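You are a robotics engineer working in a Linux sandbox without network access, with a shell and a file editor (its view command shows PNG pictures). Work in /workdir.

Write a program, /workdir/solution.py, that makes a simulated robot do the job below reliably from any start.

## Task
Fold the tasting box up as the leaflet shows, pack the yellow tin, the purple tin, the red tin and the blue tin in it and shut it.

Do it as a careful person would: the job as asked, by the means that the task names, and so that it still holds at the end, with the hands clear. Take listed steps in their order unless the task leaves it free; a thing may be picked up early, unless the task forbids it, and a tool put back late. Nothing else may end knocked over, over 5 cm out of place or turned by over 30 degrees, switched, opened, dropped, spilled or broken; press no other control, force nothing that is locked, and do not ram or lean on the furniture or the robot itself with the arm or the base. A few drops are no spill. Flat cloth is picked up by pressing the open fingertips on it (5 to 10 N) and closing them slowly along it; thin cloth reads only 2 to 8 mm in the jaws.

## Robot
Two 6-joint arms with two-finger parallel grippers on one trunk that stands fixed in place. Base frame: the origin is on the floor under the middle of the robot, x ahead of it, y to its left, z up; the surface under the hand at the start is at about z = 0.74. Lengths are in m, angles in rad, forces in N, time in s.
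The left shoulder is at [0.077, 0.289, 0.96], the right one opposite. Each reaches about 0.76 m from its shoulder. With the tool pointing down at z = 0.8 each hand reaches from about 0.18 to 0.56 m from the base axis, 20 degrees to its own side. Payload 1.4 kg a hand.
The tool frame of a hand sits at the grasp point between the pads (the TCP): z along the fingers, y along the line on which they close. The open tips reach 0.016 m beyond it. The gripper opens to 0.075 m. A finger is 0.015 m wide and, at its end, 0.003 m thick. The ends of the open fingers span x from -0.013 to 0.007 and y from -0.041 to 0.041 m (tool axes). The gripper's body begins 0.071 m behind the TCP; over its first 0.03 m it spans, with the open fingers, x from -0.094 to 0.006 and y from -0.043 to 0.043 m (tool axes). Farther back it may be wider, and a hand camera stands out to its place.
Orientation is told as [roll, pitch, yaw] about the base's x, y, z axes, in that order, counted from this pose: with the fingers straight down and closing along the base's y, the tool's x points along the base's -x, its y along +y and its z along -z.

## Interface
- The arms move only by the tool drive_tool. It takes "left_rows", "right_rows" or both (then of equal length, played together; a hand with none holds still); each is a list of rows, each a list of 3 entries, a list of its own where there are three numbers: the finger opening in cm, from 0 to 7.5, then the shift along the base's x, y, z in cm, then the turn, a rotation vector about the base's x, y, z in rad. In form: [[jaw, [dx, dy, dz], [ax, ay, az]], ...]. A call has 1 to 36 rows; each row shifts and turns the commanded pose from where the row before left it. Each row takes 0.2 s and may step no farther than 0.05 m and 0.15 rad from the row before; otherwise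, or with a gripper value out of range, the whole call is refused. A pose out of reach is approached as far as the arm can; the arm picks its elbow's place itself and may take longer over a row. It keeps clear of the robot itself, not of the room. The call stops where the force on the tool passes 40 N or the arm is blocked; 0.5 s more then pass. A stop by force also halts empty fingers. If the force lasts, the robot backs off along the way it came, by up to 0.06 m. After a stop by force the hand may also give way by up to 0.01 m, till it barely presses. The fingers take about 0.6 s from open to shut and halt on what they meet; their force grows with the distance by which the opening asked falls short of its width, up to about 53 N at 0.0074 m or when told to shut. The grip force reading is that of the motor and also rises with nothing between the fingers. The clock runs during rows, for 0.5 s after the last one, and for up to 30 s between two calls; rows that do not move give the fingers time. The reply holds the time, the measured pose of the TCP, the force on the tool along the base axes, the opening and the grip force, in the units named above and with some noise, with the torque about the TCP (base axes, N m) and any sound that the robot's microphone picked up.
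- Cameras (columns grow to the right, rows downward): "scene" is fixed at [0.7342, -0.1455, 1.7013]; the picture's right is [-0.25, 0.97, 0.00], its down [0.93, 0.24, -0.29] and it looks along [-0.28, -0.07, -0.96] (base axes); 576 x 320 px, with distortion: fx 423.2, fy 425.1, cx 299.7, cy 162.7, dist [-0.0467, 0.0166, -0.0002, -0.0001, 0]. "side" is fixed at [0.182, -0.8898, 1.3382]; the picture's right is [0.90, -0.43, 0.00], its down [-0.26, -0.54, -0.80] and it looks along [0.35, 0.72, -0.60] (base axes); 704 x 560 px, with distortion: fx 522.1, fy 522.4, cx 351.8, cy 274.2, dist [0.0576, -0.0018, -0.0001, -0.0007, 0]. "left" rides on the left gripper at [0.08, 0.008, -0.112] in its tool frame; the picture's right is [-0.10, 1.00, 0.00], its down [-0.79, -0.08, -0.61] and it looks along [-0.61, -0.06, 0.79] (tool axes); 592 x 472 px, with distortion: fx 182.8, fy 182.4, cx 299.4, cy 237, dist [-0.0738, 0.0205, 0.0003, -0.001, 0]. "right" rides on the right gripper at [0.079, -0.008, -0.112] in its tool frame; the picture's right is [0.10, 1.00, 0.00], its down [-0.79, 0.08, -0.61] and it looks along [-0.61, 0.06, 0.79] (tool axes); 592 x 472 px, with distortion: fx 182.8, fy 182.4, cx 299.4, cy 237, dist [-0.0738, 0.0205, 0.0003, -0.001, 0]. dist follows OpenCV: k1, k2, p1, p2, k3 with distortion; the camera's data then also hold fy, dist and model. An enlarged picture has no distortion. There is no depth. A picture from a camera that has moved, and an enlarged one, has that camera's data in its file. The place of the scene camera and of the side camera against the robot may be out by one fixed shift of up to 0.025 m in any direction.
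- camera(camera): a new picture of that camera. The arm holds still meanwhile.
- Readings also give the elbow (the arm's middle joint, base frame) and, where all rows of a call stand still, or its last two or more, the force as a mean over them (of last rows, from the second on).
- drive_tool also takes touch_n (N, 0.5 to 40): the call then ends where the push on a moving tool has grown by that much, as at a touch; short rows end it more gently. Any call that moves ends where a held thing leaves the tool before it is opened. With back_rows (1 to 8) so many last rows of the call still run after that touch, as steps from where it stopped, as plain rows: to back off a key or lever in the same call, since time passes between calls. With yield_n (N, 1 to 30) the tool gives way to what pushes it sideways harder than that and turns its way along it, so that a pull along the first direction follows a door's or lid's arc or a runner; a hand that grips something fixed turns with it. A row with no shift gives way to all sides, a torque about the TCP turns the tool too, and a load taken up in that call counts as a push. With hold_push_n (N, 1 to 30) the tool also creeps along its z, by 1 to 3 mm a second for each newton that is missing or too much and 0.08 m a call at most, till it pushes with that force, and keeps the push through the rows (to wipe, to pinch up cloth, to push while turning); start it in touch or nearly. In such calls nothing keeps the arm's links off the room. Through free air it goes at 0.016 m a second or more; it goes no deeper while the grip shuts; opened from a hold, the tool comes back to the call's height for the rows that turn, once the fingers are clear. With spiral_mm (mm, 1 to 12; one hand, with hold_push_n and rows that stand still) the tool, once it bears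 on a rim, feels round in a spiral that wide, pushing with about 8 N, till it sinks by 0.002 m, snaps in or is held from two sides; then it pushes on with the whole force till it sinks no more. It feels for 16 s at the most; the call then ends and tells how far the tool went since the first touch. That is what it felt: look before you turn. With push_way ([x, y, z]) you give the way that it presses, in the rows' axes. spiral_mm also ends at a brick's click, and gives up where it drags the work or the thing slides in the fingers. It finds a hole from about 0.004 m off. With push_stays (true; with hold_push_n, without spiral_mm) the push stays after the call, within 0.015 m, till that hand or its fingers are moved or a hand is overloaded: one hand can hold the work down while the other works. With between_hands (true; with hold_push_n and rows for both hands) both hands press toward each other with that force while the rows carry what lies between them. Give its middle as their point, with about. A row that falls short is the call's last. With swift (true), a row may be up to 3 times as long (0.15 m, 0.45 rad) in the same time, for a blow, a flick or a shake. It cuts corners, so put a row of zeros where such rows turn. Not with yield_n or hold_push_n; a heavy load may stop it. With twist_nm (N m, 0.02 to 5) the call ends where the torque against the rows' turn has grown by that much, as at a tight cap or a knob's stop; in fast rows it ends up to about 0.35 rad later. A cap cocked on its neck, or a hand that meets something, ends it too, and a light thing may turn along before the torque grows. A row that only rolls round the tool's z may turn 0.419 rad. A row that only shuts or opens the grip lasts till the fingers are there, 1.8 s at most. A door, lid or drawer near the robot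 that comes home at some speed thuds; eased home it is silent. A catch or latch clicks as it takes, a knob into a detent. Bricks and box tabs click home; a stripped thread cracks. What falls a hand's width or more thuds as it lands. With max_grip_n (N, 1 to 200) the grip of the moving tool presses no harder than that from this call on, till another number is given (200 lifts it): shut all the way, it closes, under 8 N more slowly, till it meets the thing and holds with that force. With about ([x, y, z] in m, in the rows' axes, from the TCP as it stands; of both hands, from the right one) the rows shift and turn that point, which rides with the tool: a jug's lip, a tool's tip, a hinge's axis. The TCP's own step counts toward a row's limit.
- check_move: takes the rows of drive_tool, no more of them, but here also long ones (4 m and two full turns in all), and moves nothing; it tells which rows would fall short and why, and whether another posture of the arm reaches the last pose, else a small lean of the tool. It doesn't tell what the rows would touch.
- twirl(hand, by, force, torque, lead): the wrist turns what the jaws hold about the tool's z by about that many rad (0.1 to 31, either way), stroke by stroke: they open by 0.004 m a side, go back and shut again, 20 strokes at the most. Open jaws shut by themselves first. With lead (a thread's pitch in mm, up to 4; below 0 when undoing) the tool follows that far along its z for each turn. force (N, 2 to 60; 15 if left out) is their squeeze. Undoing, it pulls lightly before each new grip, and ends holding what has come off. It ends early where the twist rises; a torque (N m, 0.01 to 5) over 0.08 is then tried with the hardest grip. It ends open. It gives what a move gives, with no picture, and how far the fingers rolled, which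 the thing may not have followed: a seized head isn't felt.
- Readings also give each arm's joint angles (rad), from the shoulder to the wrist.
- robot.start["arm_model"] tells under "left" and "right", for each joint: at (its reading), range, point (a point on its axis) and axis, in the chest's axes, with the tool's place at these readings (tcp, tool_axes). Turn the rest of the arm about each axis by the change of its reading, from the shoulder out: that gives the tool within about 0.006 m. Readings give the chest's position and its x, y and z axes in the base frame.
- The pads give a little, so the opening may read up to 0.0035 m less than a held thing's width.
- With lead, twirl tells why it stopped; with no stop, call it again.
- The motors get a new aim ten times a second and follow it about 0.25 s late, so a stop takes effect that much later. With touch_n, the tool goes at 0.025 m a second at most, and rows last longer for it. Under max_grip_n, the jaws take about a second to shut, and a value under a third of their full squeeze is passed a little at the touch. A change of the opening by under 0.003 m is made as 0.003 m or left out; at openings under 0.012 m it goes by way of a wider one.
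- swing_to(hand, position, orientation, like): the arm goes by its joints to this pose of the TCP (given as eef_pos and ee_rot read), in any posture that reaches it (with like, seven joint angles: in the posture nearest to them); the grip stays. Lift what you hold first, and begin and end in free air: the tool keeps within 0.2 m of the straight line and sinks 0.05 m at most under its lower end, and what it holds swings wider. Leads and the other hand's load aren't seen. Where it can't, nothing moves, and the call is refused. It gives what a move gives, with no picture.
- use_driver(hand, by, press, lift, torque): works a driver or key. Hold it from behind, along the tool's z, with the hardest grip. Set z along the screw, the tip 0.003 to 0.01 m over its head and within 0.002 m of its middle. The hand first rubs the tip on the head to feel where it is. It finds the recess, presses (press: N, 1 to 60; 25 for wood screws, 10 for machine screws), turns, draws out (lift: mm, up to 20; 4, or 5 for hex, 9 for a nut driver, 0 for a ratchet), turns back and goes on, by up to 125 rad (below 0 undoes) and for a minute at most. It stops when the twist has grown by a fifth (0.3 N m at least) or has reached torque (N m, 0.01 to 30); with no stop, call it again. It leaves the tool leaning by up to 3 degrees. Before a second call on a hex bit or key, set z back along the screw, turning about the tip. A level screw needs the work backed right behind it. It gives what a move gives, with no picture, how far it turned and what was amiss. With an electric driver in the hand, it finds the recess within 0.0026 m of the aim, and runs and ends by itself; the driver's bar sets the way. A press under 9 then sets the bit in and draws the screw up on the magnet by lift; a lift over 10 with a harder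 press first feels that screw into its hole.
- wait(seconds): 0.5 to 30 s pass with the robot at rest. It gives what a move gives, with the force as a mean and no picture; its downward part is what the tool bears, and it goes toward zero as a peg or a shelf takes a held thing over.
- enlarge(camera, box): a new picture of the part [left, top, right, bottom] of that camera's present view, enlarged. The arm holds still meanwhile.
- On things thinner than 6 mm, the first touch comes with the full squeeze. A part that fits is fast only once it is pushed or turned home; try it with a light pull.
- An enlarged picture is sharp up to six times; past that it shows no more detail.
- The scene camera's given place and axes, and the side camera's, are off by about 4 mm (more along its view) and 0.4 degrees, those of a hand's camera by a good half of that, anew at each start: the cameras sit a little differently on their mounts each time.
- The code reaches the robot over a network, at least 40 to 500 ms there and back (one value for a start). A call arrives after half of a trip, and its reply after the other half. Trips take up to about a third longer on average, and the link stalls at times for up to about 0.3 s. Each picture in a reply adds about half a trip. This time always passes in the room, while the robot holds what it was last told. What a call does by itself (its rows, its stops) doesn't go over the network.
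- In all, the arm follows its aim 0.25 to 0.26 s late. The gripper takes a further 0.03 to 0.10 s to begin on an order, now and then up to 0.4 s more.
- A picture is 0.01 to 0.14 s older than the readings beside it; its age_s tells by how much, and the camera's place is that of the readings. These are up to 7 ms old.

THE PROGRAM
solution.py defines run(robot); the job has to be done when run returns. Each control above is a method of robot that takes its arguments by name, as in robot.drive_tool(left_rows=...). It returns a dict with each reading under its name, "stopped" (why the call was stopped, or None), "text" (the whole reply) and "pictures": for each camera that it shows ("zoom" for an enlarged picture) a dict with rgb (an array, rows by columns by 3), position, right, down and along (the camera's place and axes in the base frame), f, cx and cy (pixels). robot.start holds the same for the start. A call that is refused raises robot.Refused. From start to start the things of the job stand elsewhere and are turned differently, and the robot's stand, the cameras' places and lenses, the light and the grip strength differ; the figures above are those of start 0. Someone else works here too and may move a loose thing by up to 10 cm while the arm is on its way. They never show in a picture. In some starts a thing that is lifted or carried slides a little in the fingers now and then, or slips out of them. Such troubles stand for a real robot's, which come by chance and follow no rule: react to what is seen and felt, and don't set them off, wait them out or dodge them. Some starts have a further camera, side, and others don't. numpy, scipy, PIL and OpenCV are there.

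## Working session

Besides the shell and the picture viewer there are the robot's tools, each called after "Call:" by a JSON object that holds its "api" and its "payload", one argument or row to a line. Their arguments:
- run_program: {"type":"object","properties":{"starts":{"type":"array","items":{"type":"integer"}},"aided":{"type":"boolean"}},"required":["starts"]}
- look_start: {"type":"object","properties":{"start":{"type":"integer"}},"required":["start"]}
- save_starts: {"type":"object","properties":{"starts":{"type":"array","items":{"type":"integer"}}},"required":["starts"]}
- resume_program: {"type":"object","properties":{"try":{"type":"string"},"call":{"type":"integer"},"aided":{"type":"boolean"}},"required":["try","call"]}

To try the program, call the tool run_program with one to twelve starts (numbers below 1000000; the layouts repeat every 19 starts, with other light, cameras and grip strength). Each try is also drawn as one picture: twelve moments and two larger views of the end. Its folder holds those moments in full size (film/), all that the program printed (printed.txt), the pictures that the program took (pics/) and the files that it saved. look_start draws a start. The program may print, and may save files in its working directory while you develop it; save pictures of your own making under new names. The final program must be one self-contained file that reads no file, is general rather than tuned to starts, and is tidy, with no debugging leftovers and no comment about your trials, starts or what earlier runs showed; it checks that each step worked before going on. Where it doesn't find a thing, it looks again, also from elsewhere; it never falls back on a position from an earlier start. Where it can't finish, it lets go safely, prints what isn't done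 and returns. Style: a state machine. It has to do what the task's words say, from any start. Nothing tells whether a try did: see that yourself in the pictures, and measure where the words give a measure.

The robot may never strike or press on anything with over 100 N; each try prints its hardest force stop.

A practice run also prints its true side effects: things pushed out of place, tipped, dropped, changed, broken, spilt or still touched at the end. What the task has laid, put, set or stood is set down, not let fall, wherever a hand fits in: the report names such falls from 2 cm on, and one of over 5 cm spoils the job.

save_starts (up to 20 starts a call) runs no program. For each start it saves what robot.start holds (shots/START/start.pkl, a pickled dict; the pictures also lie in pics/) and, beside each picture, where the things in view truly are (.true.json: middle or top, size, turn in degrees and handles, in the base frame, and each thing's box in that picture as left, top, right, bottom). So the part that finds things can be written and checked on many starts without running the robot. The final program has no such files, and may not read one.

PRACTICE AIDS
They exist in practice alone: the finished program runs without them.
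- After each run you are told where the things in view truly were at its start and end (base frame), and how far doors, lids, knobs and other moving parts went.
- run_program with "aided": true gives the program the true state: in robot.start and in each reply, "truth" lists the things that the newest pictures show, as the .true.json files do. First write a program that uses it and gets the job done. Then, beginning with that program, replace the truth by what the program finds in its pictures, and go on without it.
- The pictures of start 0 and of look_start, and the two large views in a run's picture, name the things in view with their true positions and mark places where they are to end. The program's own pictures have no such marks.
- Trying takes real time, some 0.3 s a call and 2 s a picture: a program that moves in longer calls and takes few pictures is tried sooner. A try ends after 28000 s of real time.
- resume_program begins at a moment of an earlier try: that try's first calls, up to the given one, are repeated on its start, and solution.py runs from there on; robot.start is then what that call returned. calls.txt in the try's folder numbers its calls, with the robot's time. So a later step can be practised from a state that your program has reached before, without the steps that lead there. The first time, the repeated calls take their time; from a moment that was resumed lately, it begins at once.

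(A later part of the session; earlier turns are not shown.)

```bash
cd /workdir && cat dev/h3.py dev/h4.py dev/h5.py
```

```text
def tipz(L, box):
    p = L.now; t = p.tip - p.R[:, 1] * L.gap / 2 - box.centre
    return 'inner %.0f %.0f' % (t @ box.u / MM, t[2] / MM)
def front(body, eyes):
    L, R = body.arms; box = eyes.box
    for inner, tilt, gap, push in [((66, 89), 55, 50, (-2, -0.5)), ((43, 68), 42, 56, (-3, -3)), ((39, 53), 24, 52, (-3, -5)), ((42, 38), 8, 47, (-2, -6)), ((52, 23), 0, 36, (0, -6))]:
        L.to(astride(box, inner, tilt * DEG, gap * MM), jaw=gap * MM, push=push[0] * box.u + push[1] * Z, speed=0.04, spin=0.35)
    L.stay(0.6).go(); note(L, 'sweep', box, tipz(L, box)); angle(body, L, FRONT)
    for inner, tilt, gap, push in [((59, 19), 0, 26, (0, -3)), ((62, 18), 0, 21, (0, 0)), ((66, 18), -1, 17, (0, 2))]:
        L.to(astride(box, inner, tilt * DEG, max(gap, 10) * MM), jaw=gap * MM, push=push[0] * box.u + push[1] * Z, rows=5).go(); note(L, 'shut', box, tipz(L, box))
        angle(body, L, FRONT)
    for grip, push in [(7, 0), (12, 0), (20, 0), (12, 15), (12, 25)]:
        L.to(astride(box, (72, 18), 0, 10 * MM), jaw=0, push=-push * Z, rows=8).go(max_grip_n=grip); note(L, 'shut', box, tipz(L, box))
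        angle(body, L, FRONT)
    L.to(push=0).to(jaw=0.03, rows=4).go(max_grip_n=200); note(L, 'open', box)
    L.to(L.aim.back(0.05)).to(Pose.of_tip(box.at(130, 0, 110), leaning(box, L, 15 * DEG))).go()
    for n in FRONT.split(','): eyes.belief.expect(n, 90, 3)
    eyes.look(L); angle(body, L, FRONT)
def home(body, eyes):
    L, R = body.arms; box = eyes.box
    L.to(astride(box, (73, 70), 0, 0), jaw=0).to(astride(box, (73, 60), 0, 0), speed=0.05).go(max_grip_n=10)
    land(L, astride(box, (73, 54), 0, 0), 4); note(L, 'top', box, tipz(L, box)); angle(body, L, FRONT)
    for push in (10, 16, 22, 28, 34):
        L.to(push=-push * Z, rows=3).stay(0.4).go(); note(L, 'top', box, tipz(L, box)); print(body.reading['text'].split('\n')[-1][:100]); angle(body, L, FRONT)
    L.to(push=0).to(L.aim.back(0.03)).to(Pose.of_tip(box.at(130, 0, 110), leaning(box, L, 15 * DEG)), jaw=OPEN).go(max_grip_n=200)
    for n in FRONT.split(','): eyes.belief.expect(n, 90, 1)
    eyes.look(L); angle(body, L, FRONT)
def gap_to_tins(balls, places):
    least = np.inf
    for place in places:
        beside = np.maximum(np.linalg.norm(balls[:, :2] - place[:2], axis=1) - TIN_RADIUS, 0)
        least = min(least, (np.hypot(beside, np.maximum(balls[:, 2] - place[2] - TIN_HEIGHT, 0)) - balls[:, 3]).min())
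    return least

def tin_hold(arm, place, yaw, lean):
    """The pose of a hand round a tin; yaw counts from the arm's plane, and the hand leans back toward the arm."""
    ahead = heading(np.arctan2(*(place - arm.root)[1::-1]) + yaw)
    R = tool_axes(np.cross(Z, ahead), np.sin(lean) * ahead - np.cos(lean) * Z)
    return Pose.of_tip(place + 0.02 * Z + 0.009 * R[:, 2], R)

def best_hold(arm, eyes, colour, place, lean, jaw):
    others = [each for name, each in eyes.tins.items() if name != colour]
    def merit(yaw):
        pose = tin_hold(arm, place, yaw, lean); balls = arm.balls(pose, jaw)
        gap = min(gap_to_tins(balls, others), eyes.box.gap(balls))
        return min(1, arm.room([pose, pose.shifted(0.075 * Z)], jaw), gap / 0.012) - 0.05 * abs(yaw)
    return max((merit(yaw), yaw) for yaw in np.arange(-90, 91, 10) * DEG)

def carry(body, eyes, colour, goal):
    L = body.left; box = eyes.box; narrow = 0.058
    def plan(lean):
        return best_hold(L, eyes, colour, eyes.tins[colour], lean, OPEN), best_hold(L, eyes, colour, goal(), lean, narrow), lean
    (m1, yaw), (m2, last), lean = max((plan(lean) for lean in np.arange(0, 51, 5) * DEG), key=lambda p: min(p[0][0], p[1][0]) - 0.3 * p[2])
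    print(colour, eyes.tins[colour], 'merits %.1f %.1f yaws %.0f %.0f lean %.0f' % (m1, m2, yaw / DEG, last / DEG, lean / DEG))
    def grasp(): return tin_hold(L, eyes.tins[colour], yaw, lean)
    L.swing(grasp().shifted(0.075 * Z), jaw=OPEN).to(grasp().shifted(0.04 * Z)).stay(0.4).go(max_grip_n=200)
    print('   spotted', eyes.spot_tins(eyes.view(L), [colour]), [t['centre'] for t in getattr(eyes, 'truth', None) or [] if t['name'] == 'tin'])
    L.to(grasp().shifted(0.035 * Z), rows=2).to(grasp(), speed=0.05).go(); note(L, 'round')
    L.stay(1.2, jaw=0).go(max_grip_n=31); note(L, 'held')
    held = Pose(L.now.p + (L.aim.p - L.now.p) * [1, 1, 0], L.aim.R); low = (L.now.tip - grasp().tip)[2]
    def drop(): return tin_hold(L, goal(), last, lean).shifted(low * Z)
    L.by(0.07 * Z, speed=0.08).swing(drop().shifted(0.067 * Z)).stay(0.4).go(max_grip_n=31); note(L, 'over')
    eyes.look(L)
    L.to(drop().shifted(0.06 * Z), rows=2).to(drop().shifted(0.009 * Z), speed=0.06).go(); note(L, 'low')
    land(L, drop(), 3); note(L, 'down')
    L.to(push=0, jaw=narrow, rows=3).by(0.075 * Z, speed=0.07).go(max_grip_n=200)
    eyes.tins[colour] = goal()

SPOTS = {'yellow': (-33, -33), 'purple': (-33, 33), 'red': (29, -33), 'blue': (29, 33)}
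def pack(body, eyes):
    L, R = body.arms
    R.to(push=0).to(R.aim.back(0.02)).rise(0.08).swing(Pose([0.33, -0.3, 0.90], DOWN), jaw=OPEN); L.swing(Pose([0.25, 0.1, 0.9], DOWN)).go(max_grip_n=200)
    print(eyes.spot_tins(eyes.view(), TINS)); print(eyes.spot_tins(eyes.view(L), TINS))
    for colour, spot in SPOTS.items():
        carry(body, eyes, colour, lambda: eyes.box.at(*spot, 3))
    L.swing(Pose.of_tip(eyes.box.at(130, 0, 110), leaning(eyes.box, L, 15 * DEG))).go(); eyes.look(L)
LID = 'back wall,lid,tuck,left wing,right wing,left back ear,right back ear'
def hold_front(body, eyes):
    L = body.left
    L.to(astride(eyes.box, (63, 70), 0, 0.03), jaw=0.03).to(astride(eyes.box, (63, 39), 0, 0.03), speed=0.05).stay(1.2, jaw=0).go(max_grip_n=40)
    note(L, 'front'); L.to(L.aim.shifted((L.now.tip - L.aim.tip) * [1, 1, 0]), push=-10 * Z).go()

def raise_lid(body, eyes):
    L, R = body.arms
    hold_front(body, eyes)
    lift_flap(eyes, R, 'tuck', 38 * DEG); box = eyes.box
    def under(angle, radius, lean=50):
        return Pose.of_tip(box.at(-81.5 - radius * np.cos(angle * DEG), 0, 1.5 + radius * np.sin(angle * DEG)), leaning(box, R, lean * DEG))
    R.swing(under(14, 270, 40), jaw=0).to(under(2.5, 261, 42), speed=0.08).go(max_grip_n=10)
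    land(R, under(0, 260, 42), 2); note(R, 'down', box)
    R.to(under(0.2, 228, 45), push=-Z + box.u, speed=0.04)
    def on_lid(wall, lid, s, off=0):
        return Pose.of_tip(box.folded({'back wall': wall * DEG, 'lid': lid * DEG, 'tuck': 0}).point('lid', -131.5 - s, 0, -2 - off), leaning(box, R, 52 * DEG))
    def pushed(wall, lid, s, rub=0):
        total = (wall + lid) * DEG; force = crease_moment(wall * DEG) / (s * MM + 0.05 * np.cos(lid * DEG))
        return force * (np.sin(total) * box.u + np.cos(total) * Z + rub * (np.cos(total) * box.u - np.sin(total) * Z))
    for wall, lid, s, rub in [(5, 4, 172, 0), (12, 10, 172, 0), (21, 17, 172, 0), (30, 25, 172, 0), (38, 32, 170, 0), (35, 35, 110, 0.8), (33, 37, 55, 0.8)]:
        R.to(on_lid(wall, lid, s), push=pushed(wall, lid, s, rub), speed=0.07)
    R.go(); note(R, 'in', box); angle(body, None, LID)
    for wall, lid in [(50, 36), (66, 37), (81, 38)]:
        R.to(on_lid(wall, lid, 55), push=pushed(wall, lid, 55), speed=0.05)
    R.stay(3).go(); note(R, 'up', box); angle(body, None, LID)
    R.to(on_lid(62, 27, 55), push=pushed(25, 27, 55), speed=0.05).to(on_lid(44, 17, 55, 8), push=0, speed=0.05).to(R.aim.back(0.11))
    R.to(R.eased(Pose.of_tip(box.at(-300, 0, 150), leaning(box, R, 45 * DEG)))).to(R.eased(Pose.of_tip(box.at(-280, 0, 230), leaning(box, R, 25 * DEG))), jaw=OPEN).go(max_grip_n=200)
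    eyes.belief.expect('back wall', 20, 4); eyes.belief.expect('lid', 42, 4); eyes.belief.expect('tuck', 20, 4); eyes.look(R)

def shift(body, eyes): slide(body, eyes, (0.355, 0.06, 76 * DEG))
def shift2(body, eyes): slide(body, eyes, (0.355, -0.05, 90 * DEG))
def slide(body, eyes, LID_WORK):
    L, R = body.arms; box = eyes.box; goal = box.place(*LID_WORK)
    grip = L.aim
    def hold(t):
        b = between(box, goal, t)
        return grip.turned((b.yaw - box.yaw) * Z, box.centre).shifted(b.centre - box.centre)
    R.swing(R.eased(Pose.of_tip(goal.at(-280, 0, 230), leaning(goal, R, 25 * DEG)))).go()
    L.to(push=-1 * Z)
    for t in np.arange(1, 7) / 6:
        L.to(hold(t), push=1.2 * unit(goal.centre - box.centre) - Z, speed=0.05)
    L.to(push=-Z, rows=3).go(); note(L, 'drag', box)
    L.to(Pose.of_tip(L.aim.tip + (L.now.tip - L.aim.tip) * [1, 1, 0], L.aim.R), push=-10 * Z)
    eyes.belief.moved(0.008, 3 * DEG, LID_WORK)
    L.go(); eyes.look(R)

def wing_pose(box, name, angle, flip, lean):
    panel = PANEL[name]; up = PANEL[panel.parent].out
    F, t = box.folded({name: angle}).frames()[name]
    tip = panel.crease + 0.030 * panel.out + 0.028 * up
    return Pose.of_tip(F @ tip + t, F @ tool_axes(flip * Z, -up - np.tan(lean) * panel.out))

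def wings(body, eyes):
    R = body.right; top = 157 * DEG
    for name in ('left wing', 'right wing'):
        for stroke in range(3):
            box = eyes.box; rest = box.folds[name]
            if rest > 88 * DEG:
                break
            def reach(way):
                first, flip, lean = way; last, least = rest, 1
                for a in np.linspace(first, top, 16):
                    pose = wing_pose(box, name, a, flip, lean)
                    merit = min(R.room([pose, R.eased(pose.back(0.07))] if a == first else [pose], 0.02), 1 + box.gap(R.balls(pose, CARD), ['lid']) / 0.004)
                    if merit < 0.1:
                        break
                    last, least = a, min(least, merit)
                return last + 0.2 * least - 0.5 * (first - rest) - 0.2 * abs(lean - 24 * DEG), last, least
            way = max([(rest + f * DEG, flip, l * DEG) for f in (0, 15, 30) for l in (0, 12, 24) for flip in (1, -1)], key=reach)
            _, last, least = reach(way); print(name, 'from %.0f flip %d lean %.0f to %.0f merit %.1f' % (way[0] / DEG, way[1], way[2] / DEG, last / DEG, least))
            def start():
                return Pose.of_tip(wing_pose(eyes.box, name, eyes.box.folds[name], *way[1:]).tip, wing_pose(eyes.box, name, *way).R)
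            R.swing(R.eased(start().back(0.085)), jaw=0.06).to(R.eased(start().back(0.045))).go(max_grip_n=200); eyes.look(R)
            R.to(R.eased(start().back(0.04))).to(start(), speed=0.06).go()
            R.to(wing_pose(eyes.box, name, *way), jaw=0, rows=6).go(max_grip_n=200); note(R, 'pinch')
            for a in np.linspace(way[0], last, int((last - way[0]) / (7 * DEG)) + 2)[1:]:
                R.to(wing_pose(eyes.box, name, a, *way[1:]), spin=9)
            R.stay(4).go(); note(R, 'top', box); angle(body, None, LID)
            rest = 0.64 * (last - 12 * DEG)
            for a in np.linspace(last, rest, 7)[1:]:
                R.to(wing_pose(eyes.box, name, a, *way[1:]), spin=0.7)
            R.stay(0.4, jaw=0.03).to(R.eased(R.aim.back(0.04))).to(R.eased(R.aim.back(0.05))).go()
            eyes.belief.expect(name, rest / DEG, 5)
            for n in ('back wall', 'lid', 'tuck'): eyes.belief.expect(n, eyes.box.folds[n] / DEG, 3)
            eyes.look(R)

def tuck_pose(box):
    F, t = box.frames()['tuck']; panel = PANEL['tuck']
    return Pose.of_tip(F @ (panel.crease + 0.018 * panel.out) + t, F @ tool_axes(Z, -panel.out - 1.0 * Y))

def press_front(body, eyes, press):
    L = body.left; box = eyes.box
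    L.to(push=0).stay(0.4, jaw=0.03).by(0.03 * Z).to(astride(box, (72, 62), 50 * DEG, 0), jaw=0).go(max_grip_n=10)
    land(L, astride(box, (72, 47), 50 * DEG, 0), press); note(L, 'top', box)

def tuck(body, eyes):
    L, R = body.arms; box = eyes.box
    press_front(body, eyes, 25)
    R.swing(R.eased(tuck_pose(eyes.box).back(0.06)), jaw=0.06).go(); eyes.look(R); box = eyes.box
    R.to(R.eased(tuck_pose(box).back(0.04))).to(tuck_pose(box), speed=0.06).stay(1.2, jaw=0).go(max_grip_n=40); note(R, 'pinch')
    names = ('back wall', 'lid', 'tuck'); first = np.array([box.folds[n] for n in names])
    top = np.array([first[0] - 11 * DEG, first[1] - 11 * DEG, 104 * DEG]); rest = np.array([first[0], first[1], 55 * DEG])
    def sweep_(a, b, n):
        for t in np.arange(1, n + 1) / n:
            R.to(tuck_pose(box.folded(dict(zip(names, a + t * (b - a))))), spin=0.5)
    sweep_(first, top, 12); R.stay(1).go(); note(R, 'top', box); angle(body, None, LID)
    sweep_(top, rest, 6); R.stay(0.4, jaw=0.04).to(R.eased(R.aim.back(0.045))).rise(0.03).swing(R.eased(Pose.of_tip(box.at(-260, 0, 230), leaning(box, R, 25 * DEG)))).go(max_grip_n=200)
    eyes.belief.expect('tuck', 56, 5)
    for n in ('back wall', 'lid'): eyes.belief.expect(n, eyes.box.folds[n] / DEG, 4)
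    eyes.look(R)

def back_up(body, eyes):
    L, R = body.arms; box = eyes.box
    def under(u, z): return Pose.of_tip(box.at(u, 0, z), leaning(box, R, 58 * DEG))
    R.to(R.eased(under(-290, 120)), jaw=0).to(under(-200, 38)).to(under(-155, 10), speed=0.06).go(max_grip_n=10)
    land(R, under(-148, 0), 2); note(R, 'down', box)
    R.to(under(-122, 1), push=-Z + 1.5 * box.u, speed=0.04)
    for u, z, pu, pz in [(-116, 13, 2.5, 1.2), (-108, 28, 3.8, 1.5), (-96, 38, 5, 1), (-85, 40, 6.5, 0)]:
        R.to(under(u, z), push=pu * box.u + pz * Z, rows=5)
    R.stay(3).go(); note(R, 'wall', box); angle(body, None, LID)
    R.to(under(-100, 38), push=2 * box.u, rows=4).to(under(-120, 30), push=0, rows=3).to(under(-160, 45)).go()

def lid_over(body, eyes):
    L, R = body.arms; box = eyes.box; gap = 0.07
    lower = np.array([0, -gap / 2, TIP])
    def behind(wall, lean, off=0):
        R_ = leaning(box, R, lean * DEG)
        return Pose.of_tip(box.folded({'back wall': wall * DEG}).point('back wall', -121.5, 0, -off) + R_[:, 1] * gap / 2, R_)
    R.to(behind(51, 80).back(0.05), jaw=gap).go(max_grip_n=200); angle(body, None, LID)
    for w, lean, push in [(51, 80, (0.5, 0)), (62, 78, (2.2, 0)), (74, 72, (4, 0)), (86, 62, (6, -0.5)), (90, 48, (7, -1)), (90, 34, (7, -2))]:
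        R.to(behind(w, lean), push=push[0] * box.u + push[1] * Z, point=lower, speed=0.03, spin=0.3).go(); note(R, 'lid', box); angle(body, None, LID)
    R.to(behind(85, 36), push=1.5 * box.u - 2 * Z, point=np.array([0, 0.01, TIP]), rows=4).go(); note(R, 'lid', box); angle(body, None, LID)
    L.to(push=0).to(L.aim.back(0.05), speed=0.05).to(astride(box, (110, 125), 40 * DEG, 0.06), jaw=0.06).go(max_grip_n=200)
    eyes.belief.moved(); eyes.belief.expect('back wall', 85, 2); eyes.belief.expect('lid', 68, 5); eyes.belief.expect('tuck', box.folds['tuck'] / DEG, 2); eyes.look(L); angle(body, L, LID)

def corner(box, lid, tuck, off=0):
    """The left hand astride the tuck's crease, a fingertip on either face, and its opening."""
    box = box.folded({'lid': np.pi - box.folds['back wall'] - lid, 'tuck': tuck})
    upper, lower = box.point('lid', -258.5, 0, -off), box.point('tuck', -310.5, 0, -off)
    closing = unit(lower - upper)
    return Pose.of_tip((upper + lower) / 2, tool_axes(closing, np.cross(box.v, closing))), np.linalg.norm(lower - upper)

def shut(body, eyes):
    L, R = body.arms; box = eyes.box
    opened, rest = np.pi - box.folds['back wall'] - box.folds['lid'], box.folds['tuck']
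    pose, gap = corner(box, opened, rest)
    L.to(pose.back(0.03), jaw=gap).to(pose.back(0.006), speed=0.06).to(pose, speed=0.02).go(); note(L, 'corner', box); angle(body, None, LID)
    for lid, tuck, push in [(21, 70, 2), (21, 82, 3.5), (20, 94, 4.5), (19, 106, 5), (15, 106, 5), (11, 104, 5)]:
        pose, gap = corner(box, lid * DEG, tuck * DEG)
        L.to(pose, jaw=gap, push=-push * (box.u + np.tan(lid * DEG) * Z) - 1 * Z, rows=5); R.to(push=0.9 * push * box.u - 2 * Z, point=np.array([0, -0.01, TIP]), rows=5).go()
        note(L, 'tuck', box); note(R, 'back', box); angle(body, L, LID)
    top = box.folded({'lid': 169 * DEG - box.folds['back wall']}).point('lid', -258.5, 0, 0) - box.centre
    u, z = top @ box.u / MM, top[2] / MM; point = np.array([0, -0.02, TIP])
    L.to(astride(box, (u, z), 25 * DEG, 0.042), jaw=0.042, push=-2 * Z - 1 * box.u, point=point, rows=5); R.to(push=1 * box.u - 2 * Z, rows=5).go(); note(L, 'free', box); angle(body, L, LID)
    L.to(astride(box, (u + 2, 53), -8 * DEG, 0.042), push=-5 * Z, rows=10).go(); note(L, 'press', box); angle(body, L, LID)
    L.to(push=-12 * Z).stay(3).go(); note(L, 'press', box); angle(body, L, LID)
    R.to(push=0).to(R.aim.back(0.04), speed=0.04).rise(0.06).go(); angle(body, None, LID)
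    L.to(push=0).to(L.aim.back(0.03), speed=0.04).rise(0.06).go(); angle(body, L, LID); body.robot.wait(seconds=20); angle(body, L, LID)
    print(body.heard)

def sync(body, eyes): body.right.give_up()
```

```bash
cd /workdir && cat dev/dbg.py dev/main.py dev/b.sh dev/p.sh dev/looks.py dev/top.py; ls dev runs | head -150
```

```text
# ---- development helpers
import pickle
np.set_printoptions(precision=3, suppress=True, linewidth=170)
_send = Body.send
def _loud_send(self, *a):
    out = _send(self, *a); r = self.reading
    if r['stopped'] or 'out of reach' in r['text']:
        print('STOP t%.0f' % r['t'], [l[:90] for l in r['text'].split('\n') if not l.startswith(('left_', 'right_', 't:', 'chest', 'left joints', 'right joints'))])
    return out
Body.send = _loud_send
_queue = Arm.queue
_warned = [0, np.zeros(3)]
def _loud_queue(self, aim, jaw, push, point):
    _queue(self, aim, jaw, push, point)
    o = self.body.other(self); A = self.balls(aim, max(jaw, min(self.gap, 0.02)))
    g = (self.margin(aim), min(gap_to_trunk(A[:-17]), gap_between(A[:-17], A[-5:]) - 0.015), gap_between(A, o.balls(o.aim, o.jaw)))
    if (g[0] < 0.0 or g[1] < 0.025 or g[2] < 0.012) and _warned[0] < 12 and np.linalg.norm(aim.tip - _warned[1]) > 0.01:
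        _warned[0] += 1; _warned[1] = aim.tip; print('!!', self.name, aim.tip, np.array(g), self.joints(aim))
Arm.queue = _loud_queue
LOG = []
def truth(body, cam='scene', tag='', zoom=None, say=True):
    if zoom is not None:
        p = body.robot.start['pictures'].get(cam) or body.robot.camera(camera=cam)['pictures'][cam]
        q = np.array(zoom[0]) - p['position']; z = q @ p['along']; H, W = p['rgb'].shape[:2]
        x, y = p['cx'] + p['f'] * (q @ p['right']) / z, p['cy'] + p['f'] * (q @ p['down']) / z; w = p['f'] * zoom[1] / z
        r = body.robot.enlarge(camera=cam, box=[int(max(0, x - w * W / H)), int(max(0, y - w)), int(min(W, x + w * W / H)), int(min(H, y + w))])
    else:
        r = body.robot.camera(camera=cam)
    th = {t['name'].replace('tasting box ', ''): t for t in r['truth']}
    b = th.get('tasting box')
    if say: print('  TRUE', tag, 't%.0f' % body.reading['t'], b and (b['centre'], b['yaw'] - 90, b['tilt']), ' '.join('%s=%.0f' % (''.join(w[0] for w in k.split()), t['now']) for k, t in th.items() if 'now' in t and abs(t['now']) > 0.5))
    LOG.append(dict(tag=tag, cam=cam, reply=r, reading={k: v for k, v in body.reading.items() if k != 'pictures'}, push=[a.push for a in body.arms])); pickle.dump(LOG, open('log.pkl', 'wb'))
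    return th, r['truth']
def true_box(things):
    t = [t for t in things if t['name'] == 'tasting box'][0]
    return Box(t['centre'][0], t['centre'][1], (t['yaw'] - 90) * DEG)
def _short(k): return ''.join(w[0] for w in k.split())
def _pack(b): return dict(errors=b.errors.copy(), spread=b.spread.copy(), box=(*b.box.centre[:2], b.box.yaw, dict(b.box.folds)))
def _unpack(d):
    b = Belief(); b.errors, b.spread, b.box = d['errors'], d['spread'], Box(*d['box']); return b
def _picture(self, camera):
    r = self.body.robot.camera(camera=camera); self.truth = r.get('truth')
    LOG.append(0)
    pickle.dump(dict(cam=camera, reply=r, reading={k: v for k, v in self.body.reading.items() if k not in ('pictures', 'truth')}, push=[(a.push, a.point) for a in self.body.arms],
                     belief=_pack(self.belief), mounts=dict(self.mounts), greys=dict(self.greys)), open('look%03d.pkl' % (len(LOG) + BASE[0]), 'wb'))
    return r['pictures'][camera]
Eyes.picture = _picture
BASE = [0]; FIX = [True]
def _names(T): return {t['name'].replace('tasting box ', '').replace('lid wing', 'wing').replace('lid flap', 'tuck'): t for t in T or []}
def _report(self, arm, loose):
    b = self.box; th = _names(self.truth); t = th.get('tasting box')
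    print('  look%d %s q%.2f' % (len(LOG) + BASE[0], arm.name[0] if arm else 's', self.share), '%.3f %.3f %.0f' % (*b.centre[:2], b.yaw / DEG), 'err %.0f %.0f %.0f tilt %.0f' % (*((b.centre - t['centre'])[:2] * 1000), wrap(b.yaw - (t['yaw'] - 90) * DEG) / DEG, t['tilt']) if t else '',
          ' '.join('%s=%.0f~%.0f/%s' % (_short(k), b.folds[k] / DEG, self.belief.doubt(k) / DEG, '%.0f' % th[k]['now'] if k in th else '?') for k in b.folds if k != 'base' and (k in loose or k in th and abs(th[k]['now'] - b.folds[k] / DEG) > 4)))
_look = Eyes.look
def _loud_look(self, arm=None, *a, **k):
    loose = [n for n in NAMES if self.belief.doubt(n) > 4 * DEG]
    ok = _look(self, arm, *a, **k); _report(self, arm, loose)
    if FIX[0]:
        for n, t in _names(self.truth).items():
            if 'now' in t and n in NAMES and abs(t['now'] - self.box.folds[n] / DEG) > 4: self.belief.expect(n, t['now'], 1.5)
    return ok
Eyes.look = _loud_look
def save(name, body, eyes, **extra):
    d = dict(belief=_pack(eyes.belief), mounts=eyes.mounts, greys=eyes.greys, tins=eyes.tins, n=len(LOG) + BASE[0],
             arms=[(a.aim.p, a.aim.R, a.command.p, a.command.R, a.jaw, a.push, a.point, a.offset) for a in body.arms], reading={k: v for k, v in body.reading.items() if k not in ('pictures', 'truth')}, extra=extra)
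    pickle.dump(d, open('save_%s.pkl' % name, 'wb')); print('SAVED', name, 't%.1f' % body.reading['t'])
def load(blob, body, eyes):
    import base64
    d = pickle.loads(base64.b64decode(blob)); BASE[0] = d['n']; body.reading = d['reading']
    eyes.belief, eyes.mounts, eyes.greys = _unpack(d['belief']), d['mounts'], {k: g if np.ndim(g) else np.array([g, g ** 0.55, 1]) for k, g in d['greys'].items()}
    for a, (p, R, cp, cR, a.jaw, a.push, a.point, a.offset) in zip(body.arms, d['arms']): a.aim, a.command, a.sent = Pose(p, R), Pose(cp, cR), Pose(cp, cR)
    eyes.tins = d.get('tins', {})
    return d['extra']
def angle(body, arm, name):
    r = body.robot.camera(camera=arm.name if arm else 'scene')
    th = _names(r.get('truth'))
    print('      true', ' '.join('%s=%.1f' % (_short(k), th[k]['now']) for k in name.split(',') if k in th), 'tasting box' in th and (th['tasting box']['centre'], th['tasting box']['tilt'])); return th

RESUME = None
def run(robot):
    body = Body(robot); eyes = Eyes(body); todo = [globals()[n] for n in STEPS]
    if RESUME:
        load(RESUME[1], body, eyes); todo = todo[STEPS.index(RESUME[0]) + 1:]
    for step in todo:
        step(body, eyes); save(step.__name__, body, eyes)
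#!/bin/bash
# b.sh "files" "steps" [RUN STEP]
cd /workdir; dev/mk.sh $1 dev/main.py; echo "STEPS='$2'.split()" >> solution.py
if [ -n "$3" ]; then python3 dev/res.py $3 $4; python3 dev/dry.py; fi
#!/bin/bash
# p.sh RUN [head lines] [width]
cut -c1-${3:-150} /workdir/runs/$1*/printed.txt | head -${2:-200}
# looks.py RUN cols width n n n: replays logged looks (suffix t: with the true folds)
import sys, json, glob, pickle, time
src=''.join(open('/workdir/'+f).read() for f in('src/a_arm.py','src/b_model.py','src/c_box.py','src/d_see.py','dev/dbg.py'))
exec(src); exec(open('/workdir/dev/vlib.py').read().split('\n',2)[2])
def restore(path):
    e=pickle.load(open(path,'rb')); body=Body(Stub(e['reading'])); eyes=Eyes(body)
    eyes.belief,eyes.mounts,eyes.greys=_unpack(e['belief']),e['mounts'],e['greys']; eyes.truth=e['reply'].get('truth')
    for a,(f,p) in zip(body.arms,e['push']): a.push,a.point=f,p; a.correct(eyes.belief.offset(a))
    eyes.picture=lambda cam:e['reply']['pictures'][cam]
    return e,body,eyes,getattr(body,e['cam'],None)
def true_folds(e): return {k:t['now']*DEG for k,t in _names(e['reply'].get('truth',[])).items() if 'now' in t}
if __name__=='__main__':
    d=glob.glob(f'/workdir/runs/{sys.argv[1]}*')[0]; ims=[]
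    for n in sys.argv[4:]:
        e,body,eyes,arm=restore(f'{d}/look{int(n.rstrip("tr")):03d}.pkl')
        if n.endswith('t'):
            for k,a in true_folds(e).items(): eyes.belief.expect(k,a/DEG,0.3)
        t0=time.time(); eyes.look(arm); v=eyes.seen; print('   %.1f s'%(time.time()-t0))
        if n.endswith('r'): DEBUG.clear()
        v.rgb=v.rgb*min(1.6,150/np.median(v.rgb[...,0])); im=draw(v)[:760 if arm else 640]; cv2.putText(im,n,(10,40),0,1.2,(0,255,255),2); ims.append(im)
    tile(ims,int(sys.argv[2]),w=int(sys.argv[3]))
import pickle, json, numpy as np, cv2, glob
def proj(p,P):
    q=P-np.array(p['position']); z=q@np.array(p['along']); x=(q@np.array(p['right']))/z; y=(q@np.array(p['down']))/z
    k=p.get('dist',[0]*5); r2=x*x+y*y; g=1+k[0]*r2+k[1]*r2*r2
    return (p['cx']+p['f']*x*g).astype(np.float32),(p['cy']+p.get('fy',p['f'])*y*g).astype(np.float32)
ims=[]
S=380
for s in range(19):
    d=pickle.load(open(f'shots/{s}/start.pkl','rb'))
    Yg,Xg=np.meshgrid(np.arange(0.55,-0.65,-1/S),np.arange(0.9,0.0,-1/S))
    P=np.stack([Xg,Yg,Xg*0+0.74],-1)
    a=cv2.remap(d['pictures']['scene']['rgb'][:,:,::-1].copy(),*proj(d['pictures']['scene'],P),cv2.INTER_LINEAR)
    b=cv2.remap(d['pictures']['side']['rgb'][:,:,::-1].copy(),*proj(d['pictures']['side'],P),cv2.INTER_LINEAR)
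    im=np.where((a.max(2)<55)[...,None]&(b.max(2)>a.max(2))[...,None],b,a)
    im=(255*(im/255.)**0.7).astype(np.uint8)
    for x in(0.2,0.4,0.6): cv2.line(im,(0,int((0.9-x)*S)),(im.shape[1],int((0.9-x)*S)),(0,200,0),1)
    for y in(-0.3,0,0.3): cv2.line(im,(int((0.55-y)*S),0),(int((0.55-y)*S),im.shape[0]),(0,200,0),1)
    cv2.putText(im,str(s),(5,25),0,0.9,(0,255,255),2); ims.append(im)
ims.append(ims[0]*0)
cv2.imwrite('dev/m.png',np.vstack([np.hstack(ims[i*4:i*4+4]) for i in range(5)]))
dev:
b.sh
dbg.py
dry.py
e1.py
e2.py
e3.py
e4.py
e5.py
e6.py
e7.py
e8.py
e9.py
f1.py
f2.py
f3.py
f4.py
feas1.py
feas2.py
feas3.py
feas4.py
fitcol.py
fitk.py
g1.py
g2.py
geo.py
h1.py
h2.py
h3.py
h4.py
h5.py
kerr.pkl
kin0.py
last.sh
lay.png
lay.py
lib0.py
looks.py
m.png
main.py
mk.sh
mont.py
ov.py
ov1.png
ov2.png
ov2.py
ov3.png
p.sh
rect.png
rect.py
rect_raw.png
res.py
show.sh
t1.py
t2.py
t3.py
top.py
v1.py
v2.py
v3.py
v4.py
v5.py
v6.py
v7.py
vlib.py
w1.py
w2.py

runs:
002_start0
003_start6
004_start14
005_start14
006_start14
007_start14
008_start14
009_start14
010_start14
011_start4
012_start8
013_start7
014_start14
015_start14
016_start18
017_start9
018_start9
019_start9
020_start14
021_start14
022_start9
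023_start9
024_start14
025_start7
026_start14
026_start7
027_start7
028_start7
029_start7
030_start7
031_start7
032_start7
033_start7
034_start7
035_start7
036_start7
037_start7
038_start7
039_start7
040_start7
041_start7
042_start7
043_start7
044_start7
045_start7
046_start7
047_start7
048_start7
049_start7
050_start7
051_start7
052_start7
```

```bash
cd /workdir && python3 dev/top.py; cat dev/dry.py dev/res.py dev/mk.sh dev/vlib.py; ls shots/0 shots/0/pics; cat shots/0/pics/000_scene.true.json | head -c 3000
```

```text
# runs the resumed solution without contact or vision: tells of poses out of reach and near collisions
import sys, pickle, numpy as np, runpy, io, contextlib, base64
from scipy.spatial.transform import Rotation as Ro
import os; os.makedirs('/tmp/dry',exist_ok=True); os.chdir('/tmp/dry')
g={}; exec(open('/workdir/solution.py').read(),g)
class Fake:
    class Refused(Exception): pass
    def __init__(s):
        s.start=pickle.loads(base64.b64decode(g['RESUME'][1]))['reading']; s.s=dict(s.start); s.n=0; s.p=0
    def drive_tool(s,left_rows=None,right_rows=None,**k):
        s.s=dict(s.s); s.n+=1; n=0
        for h,rows in(('left',left_rows),('right',right_rows)):
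            if not rows: continue
            assert len(rows)<=36
            for j,d,a in rows: assert 0<=j<=7.5 and np.linalg.norm(d)<=5 and np.linalg.norm(a)<=0.15,(j,d,a)
            arm=getattr(B[0],h); q=arm.joints(arm.aim); P=arm.pose(q-arm.offset-g['JOINT_FLEX']*(arm.torques(q,arm.aim,g['HAND_WEIGHT'],g['HAND_MIDDLE'])-arm.torques(q,arm.aim,arm.push,arm.point)))
            s.s[h+'_eef_pos']=P.p.tolist(); s.s[h+'_ee_rot']=Ro.from_matrix(P.R@g['DOWN']).as_euler('xyz').tolist(); s.s[h+'_finger_gap']=max(j/100,0.047 if k.get('max_grip_n')==31 else 0.003); s.s[h+'_grip_force']=10; n=len(rows)
        s.s['t']+=0.2*n+0.5; s.s['text']=''
        return s.s
    def camera(s,camera): s.p+=1; return s.s
    def wait(s,seconds): return s.s
B=[]; _i=g['Body'].__init__
def init(self,r): B.append(self); _i(self,r)
g['Body'].__init__=init
def look(self,*a,**k): f.p+=1; return True
g['Eyes'].look=look; g['Eyes'].view=lambda s,a=None:look(s); g['Eyes'].spot_tins=lambda s,v,c,l=0:{k:s.tins.setdefault(k,np.array(dict(yellow=(.63,.222,.74),purple=(.432,.213,.74),red=(.398,.382,.74),blue=(.54,.317,.74))[k])) for k in c}
f=Fake(); o=io.StringIO()
try:
    with contextlib.redirect_stdout(o): g['run'](f)
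finally:
    L=[l for l in o.getvalue().split('\n') if not l.startswith(('close','down','roll','drawn','   lag','      true'))]; print('\n'.join(L[:30])); print('dry: calls',f.n,'pics',f.p,'t',round(f.s['t']))
# res.py RUN NAME: appends the saved state to solution.py and tells the call number to resume from
import sys,glob,pickle,base64,re
d=glob.glob(f'/workdir/runs/{sys.argv[1]}*')[0]; raw=open(f'{d}/save_{sys.argv[2]}.pkl','rb').read()
open('/workdir/solution.py','a').write(f'\nRESUME=({sys.argv[2]!r},{base64.b64encode(raw)!r})\n')
t=pickle.loads(raw)['reading']['t']; L=open(d+'/calls.txt').read().split('\n'); print(d,t)
for i,l in enumerate(L):
    m=re.findall(r'\d+\.\d+',l)
    if m and -0.3<float(m[0])-t<2.5: print(l[:100])
#!/bin/bash
cd /workdir; cat src/a_arm.py src/b_model.py src/c_box.py src/d_see.py dev/dbg.py "$@" > solution.py
import sys, json, glob, pickle, time
exec(''.join(open('/workdir/src/'+f).read() for f in('a_arm.py','b_model.py','d_see.py')))
np.set_printoptions(precision=3, suppress=True, linewidth=170)
def things(n):
    th={}
    for f in glob.glob(f'shots/{n}/pics/*.true.json'):
        for t in json.load(open(f))['things']: th[t['name'],str(t.get('centre'))]=t
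    return list(th.values())
def exact_box(T):
    th={t['name'].replace('tasting box ','').replace('lid wing','wing').replace('lid flap','tuck'):t for t in T}
    b=th['tasting box']; box=Box(b['centre'][0],b['centre'][1],(b['yaw']-90)*DEG,{k:t['now']*DEG for k,t in th.items() if 'now' in t})
    loc={'right side':(0,106.5),'left side':(0,-106.5),'front wall':(106.5,0),'back wall':(-106.5,0),'lid':(-208,0),'wall top':(135,0)}
    def res(x):
        B=box.place(*x); r=[(B.centre[:2]-b['centre'][:2])/0.0003,[(x[2]-box.yaw)/(0.3*DEG)]]
        r+=[(B.point(k,*p)[:2]-th[k]['centre'][:2])/0.0003 for k,p in loc.items() if k in th]
        return np.concatenate(r)
    return box.place(*least_squares(res,[*box.centre[:2],box.yaw],x_scale=0.01).x)
def draw(view,S=2):
    im=cv2.resize(np.clip(view.rgb,0,255).astype(np.uint8)[:,:,::-1],None,fx=S,fy=S,interpolation=cv2.INTER_CUBIC).copy()
    bl=cv2.resize(view.blocked,None,fx=S,fy=S,interpolation=cv2.INTER_NEAREST); cs,_=cv2.findContours(bl,cv2.RETR_LIST,cv2.CHAIN_APPROX_NONE); cv2.drawContours(im,cs,-1,(255,120,0),1)
    if DEBUG:
        rims,off,tr,found,_=DEBUG
        for p,f,o in zip(rims.pixels,found,rims.outline):
            cv2.circle(im,tuple(np.round(((p+0.5)*S-0.5)*16).astype(int)),16,((0,255,0) if o else (255,255,0)) if f else ((0,0,255) if o else (255,0,255)),-1,cv2.LINE_AA,4)
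    return im
def tile(ims,cols,path='dev/m.png',w=None):
    if w: ims=[cv2.resize(i,(w,int(i.shape[0]*w/i.shape[1])),interpolation=cv2.INTER_AREA) for i in ims]
    H=max(i.shape[0] for i in ims); W=max(i.shape[1] for i in ims)
    ims=[np.pad(i,((0,H-i.shape[0]),(0,W-i.shape[1]),(0,0))) for i in ims]; ims+=[ims[0]*0]*(-len(ims)%cols)
    cv2.imwrite(path,np.vstack([np.hstack(ims[i:i+cols]) for i in range(0,len(ims),cols)]))
def readpose(d,h): return Pose(d[h+'_eef_pos'],Rotation.from_euler('xyz',d[h+'_ee_rot']).as_matrix()@DOWN)
KIN={'left':Kinematics(1),'right':Kinematics(-1)}
def table_grey(view,box):
    a=np.linspace(0,2*np.pi,200); P=np.array([box.at(-60+300*np.cos(t),170*np.sin(t)) for t in a]); px=view.project(P); c=sample(view.rgb,px)[view.shows(px)]
    return np.percentile(c[:,0]/c[:,2],30)
class Stub:
    def __init__(s,d): s.start=d
def set_reading(body,d):
    body.reading=d
    for a in body.arms: a.give_up()
shots/0:
pics
start.pkl

shots/0/pics:
000_left.json
000_left.png
000_left.true.json
000_right.json
000_right.png
000_right.true.json
000_scene.json
000_scene.png
000_scene.true.json
000_side.json
000_side.png
000_side.true.json
{"time_s": 0.0, "things": [{"name": "tasting box", "centre": [0.345, -0.209, 0.741], "size": [0.163, 0.163, 0.003], "yaw": 164.0, "tilt": 0, "foot_top_z": [0.74, 0.743], "box": [264, 73, 356, 159]}, {"name": "tin", "centre": [0.377, 0.12, 0.756], "size": [0.048, 0.048, 0.033], "yaw": 32.0, "tilt": 0, "foot_top_z": [0.74, 0.773], "box": [432, 146, 457, 170]}, {"name": "tasting box inside", "top": [0.344, -0.211, 0.743], "size": [0.136, 0.126], "yaw": 164.0}, {"name": "tin", "centre": [0.649, 0.095, 0.756], "size": [0.048, 0.048, 0.033], "yaw": -152.0, "tilt": 0, "foot_top_z": [0.74, 0.773], "box": [400, 260, 425, 284]}, {"name":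 "tin", "centre": [0.29, 0.169, 0.756], "size": [0.048, 0.048, 0.033], "yaw": -21.0, "tilt": 0, "foot_top_z": [0.74, 0.773], "box": [458, 129, 480, 140]}, {"name": "tin", "centre": [0.554, -0.001, 0.756], "size": [0.048, 0.048, 0.033], "yaw": -179.0, "tilt": 0, "foot_top_z": [0.74, 0.773], "box": [367, 207, 391, 230]}, {"name": "tasting box front wall", "centre": [0.375, -0.107, 0.741], "moves": "turns", "axis": [0.96, -0.28, 0.0], "pivot": [0.368, -0.131, 0.741], "now": -0.0, "shut_open": [90.0, 0.0], "box": [323, 104, 375, 170]}, {"name": "tasting box right front ear", "centre": [0.273, -0.076, 0.741], "handles": [[0.284, -0.055, 0.741]], "moves": "turns", "axis": [0.96, -0.28, 0.0], "pivot": [0.264, -0.104, 0.741], "now": -0.0, "shut_open": [90.0, 0.0], "box": [356, 100, 384, 114]}, {"name": "tasting box right side", "centre": [0.243, -0.179, 0.741], "moves": "turns", "axis": [0.28, 0.96, 0.0], "pivot": [0.267, -0.186, 0.741], "now": -0.0, "shut_open": [90.0, 0.0], "box": [301, 59, 358, 103]}, {"name": "tasting box wall top", "centre": [0.383, -0.079, 0.741], "moves": "turns", "axis": [0.96, -0.28, 0.0], "pivot": [0.382, -0.083, 0.741], "now": -0.0, "shut_open": [90.0, 0.0], "box": [342, 115, 376, 170]}, {"name": "tasting box inner wall", "centre": [0.391, -0.053, 0.741], "handles": [[0.396, -0.037, 0.741]], "moves": "turns", "axis": [0.96, -0.28, 0.0], "pivot": [0.384, -0.076, 0.741], "now": -0.0, "shut_open": [90.0, 0.0], "box": [344, 116, 393, 179]}, {"name": "tasting box left front ear", "centre": [0.477, -0.136, 0.741], "handles": [[0.474, -0.112, 0.741]], "moves": "turns", "axis": [0.96, -0.28, 0.0], "pivot": [0.47, -0.164, 0.741], "now": -0.0, "shut_open": [90.0, 0.0], "box": [312, 159, 343, 184]}, {"name": "tasting box left side", "centre": [0.447, -0.239, 0.741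], "moves": "turns", "axis": [-0.28, -0.96, 0.0], "pivot": [0.423, -0.232, 0.741], "now": -0.0, "shut_open": [90.0, 0.0], "box": [254, 126, 322, 176]}, {"name": "tasting box right back ear", "centre": [0.213, -0.281, 0.741], "handles": [[0.211, -0.302, 0.741]], "moves": "turns", "axis": [-0.96, 0.28, 0.0], "pivot": [0.22, -0.254, 0.741], "now": 0.0, "shut_open": [90.0, 0.0], "box": [282, 52, 310, 72]}, {"name": "tasting box back wall", "centre": [0.315, -0.311, 0.741], "moves": "turns", "axis": [-0.96, 0.28, 0.0], "pivot": [0.322, -0.287, 0.741], "now": -0
```

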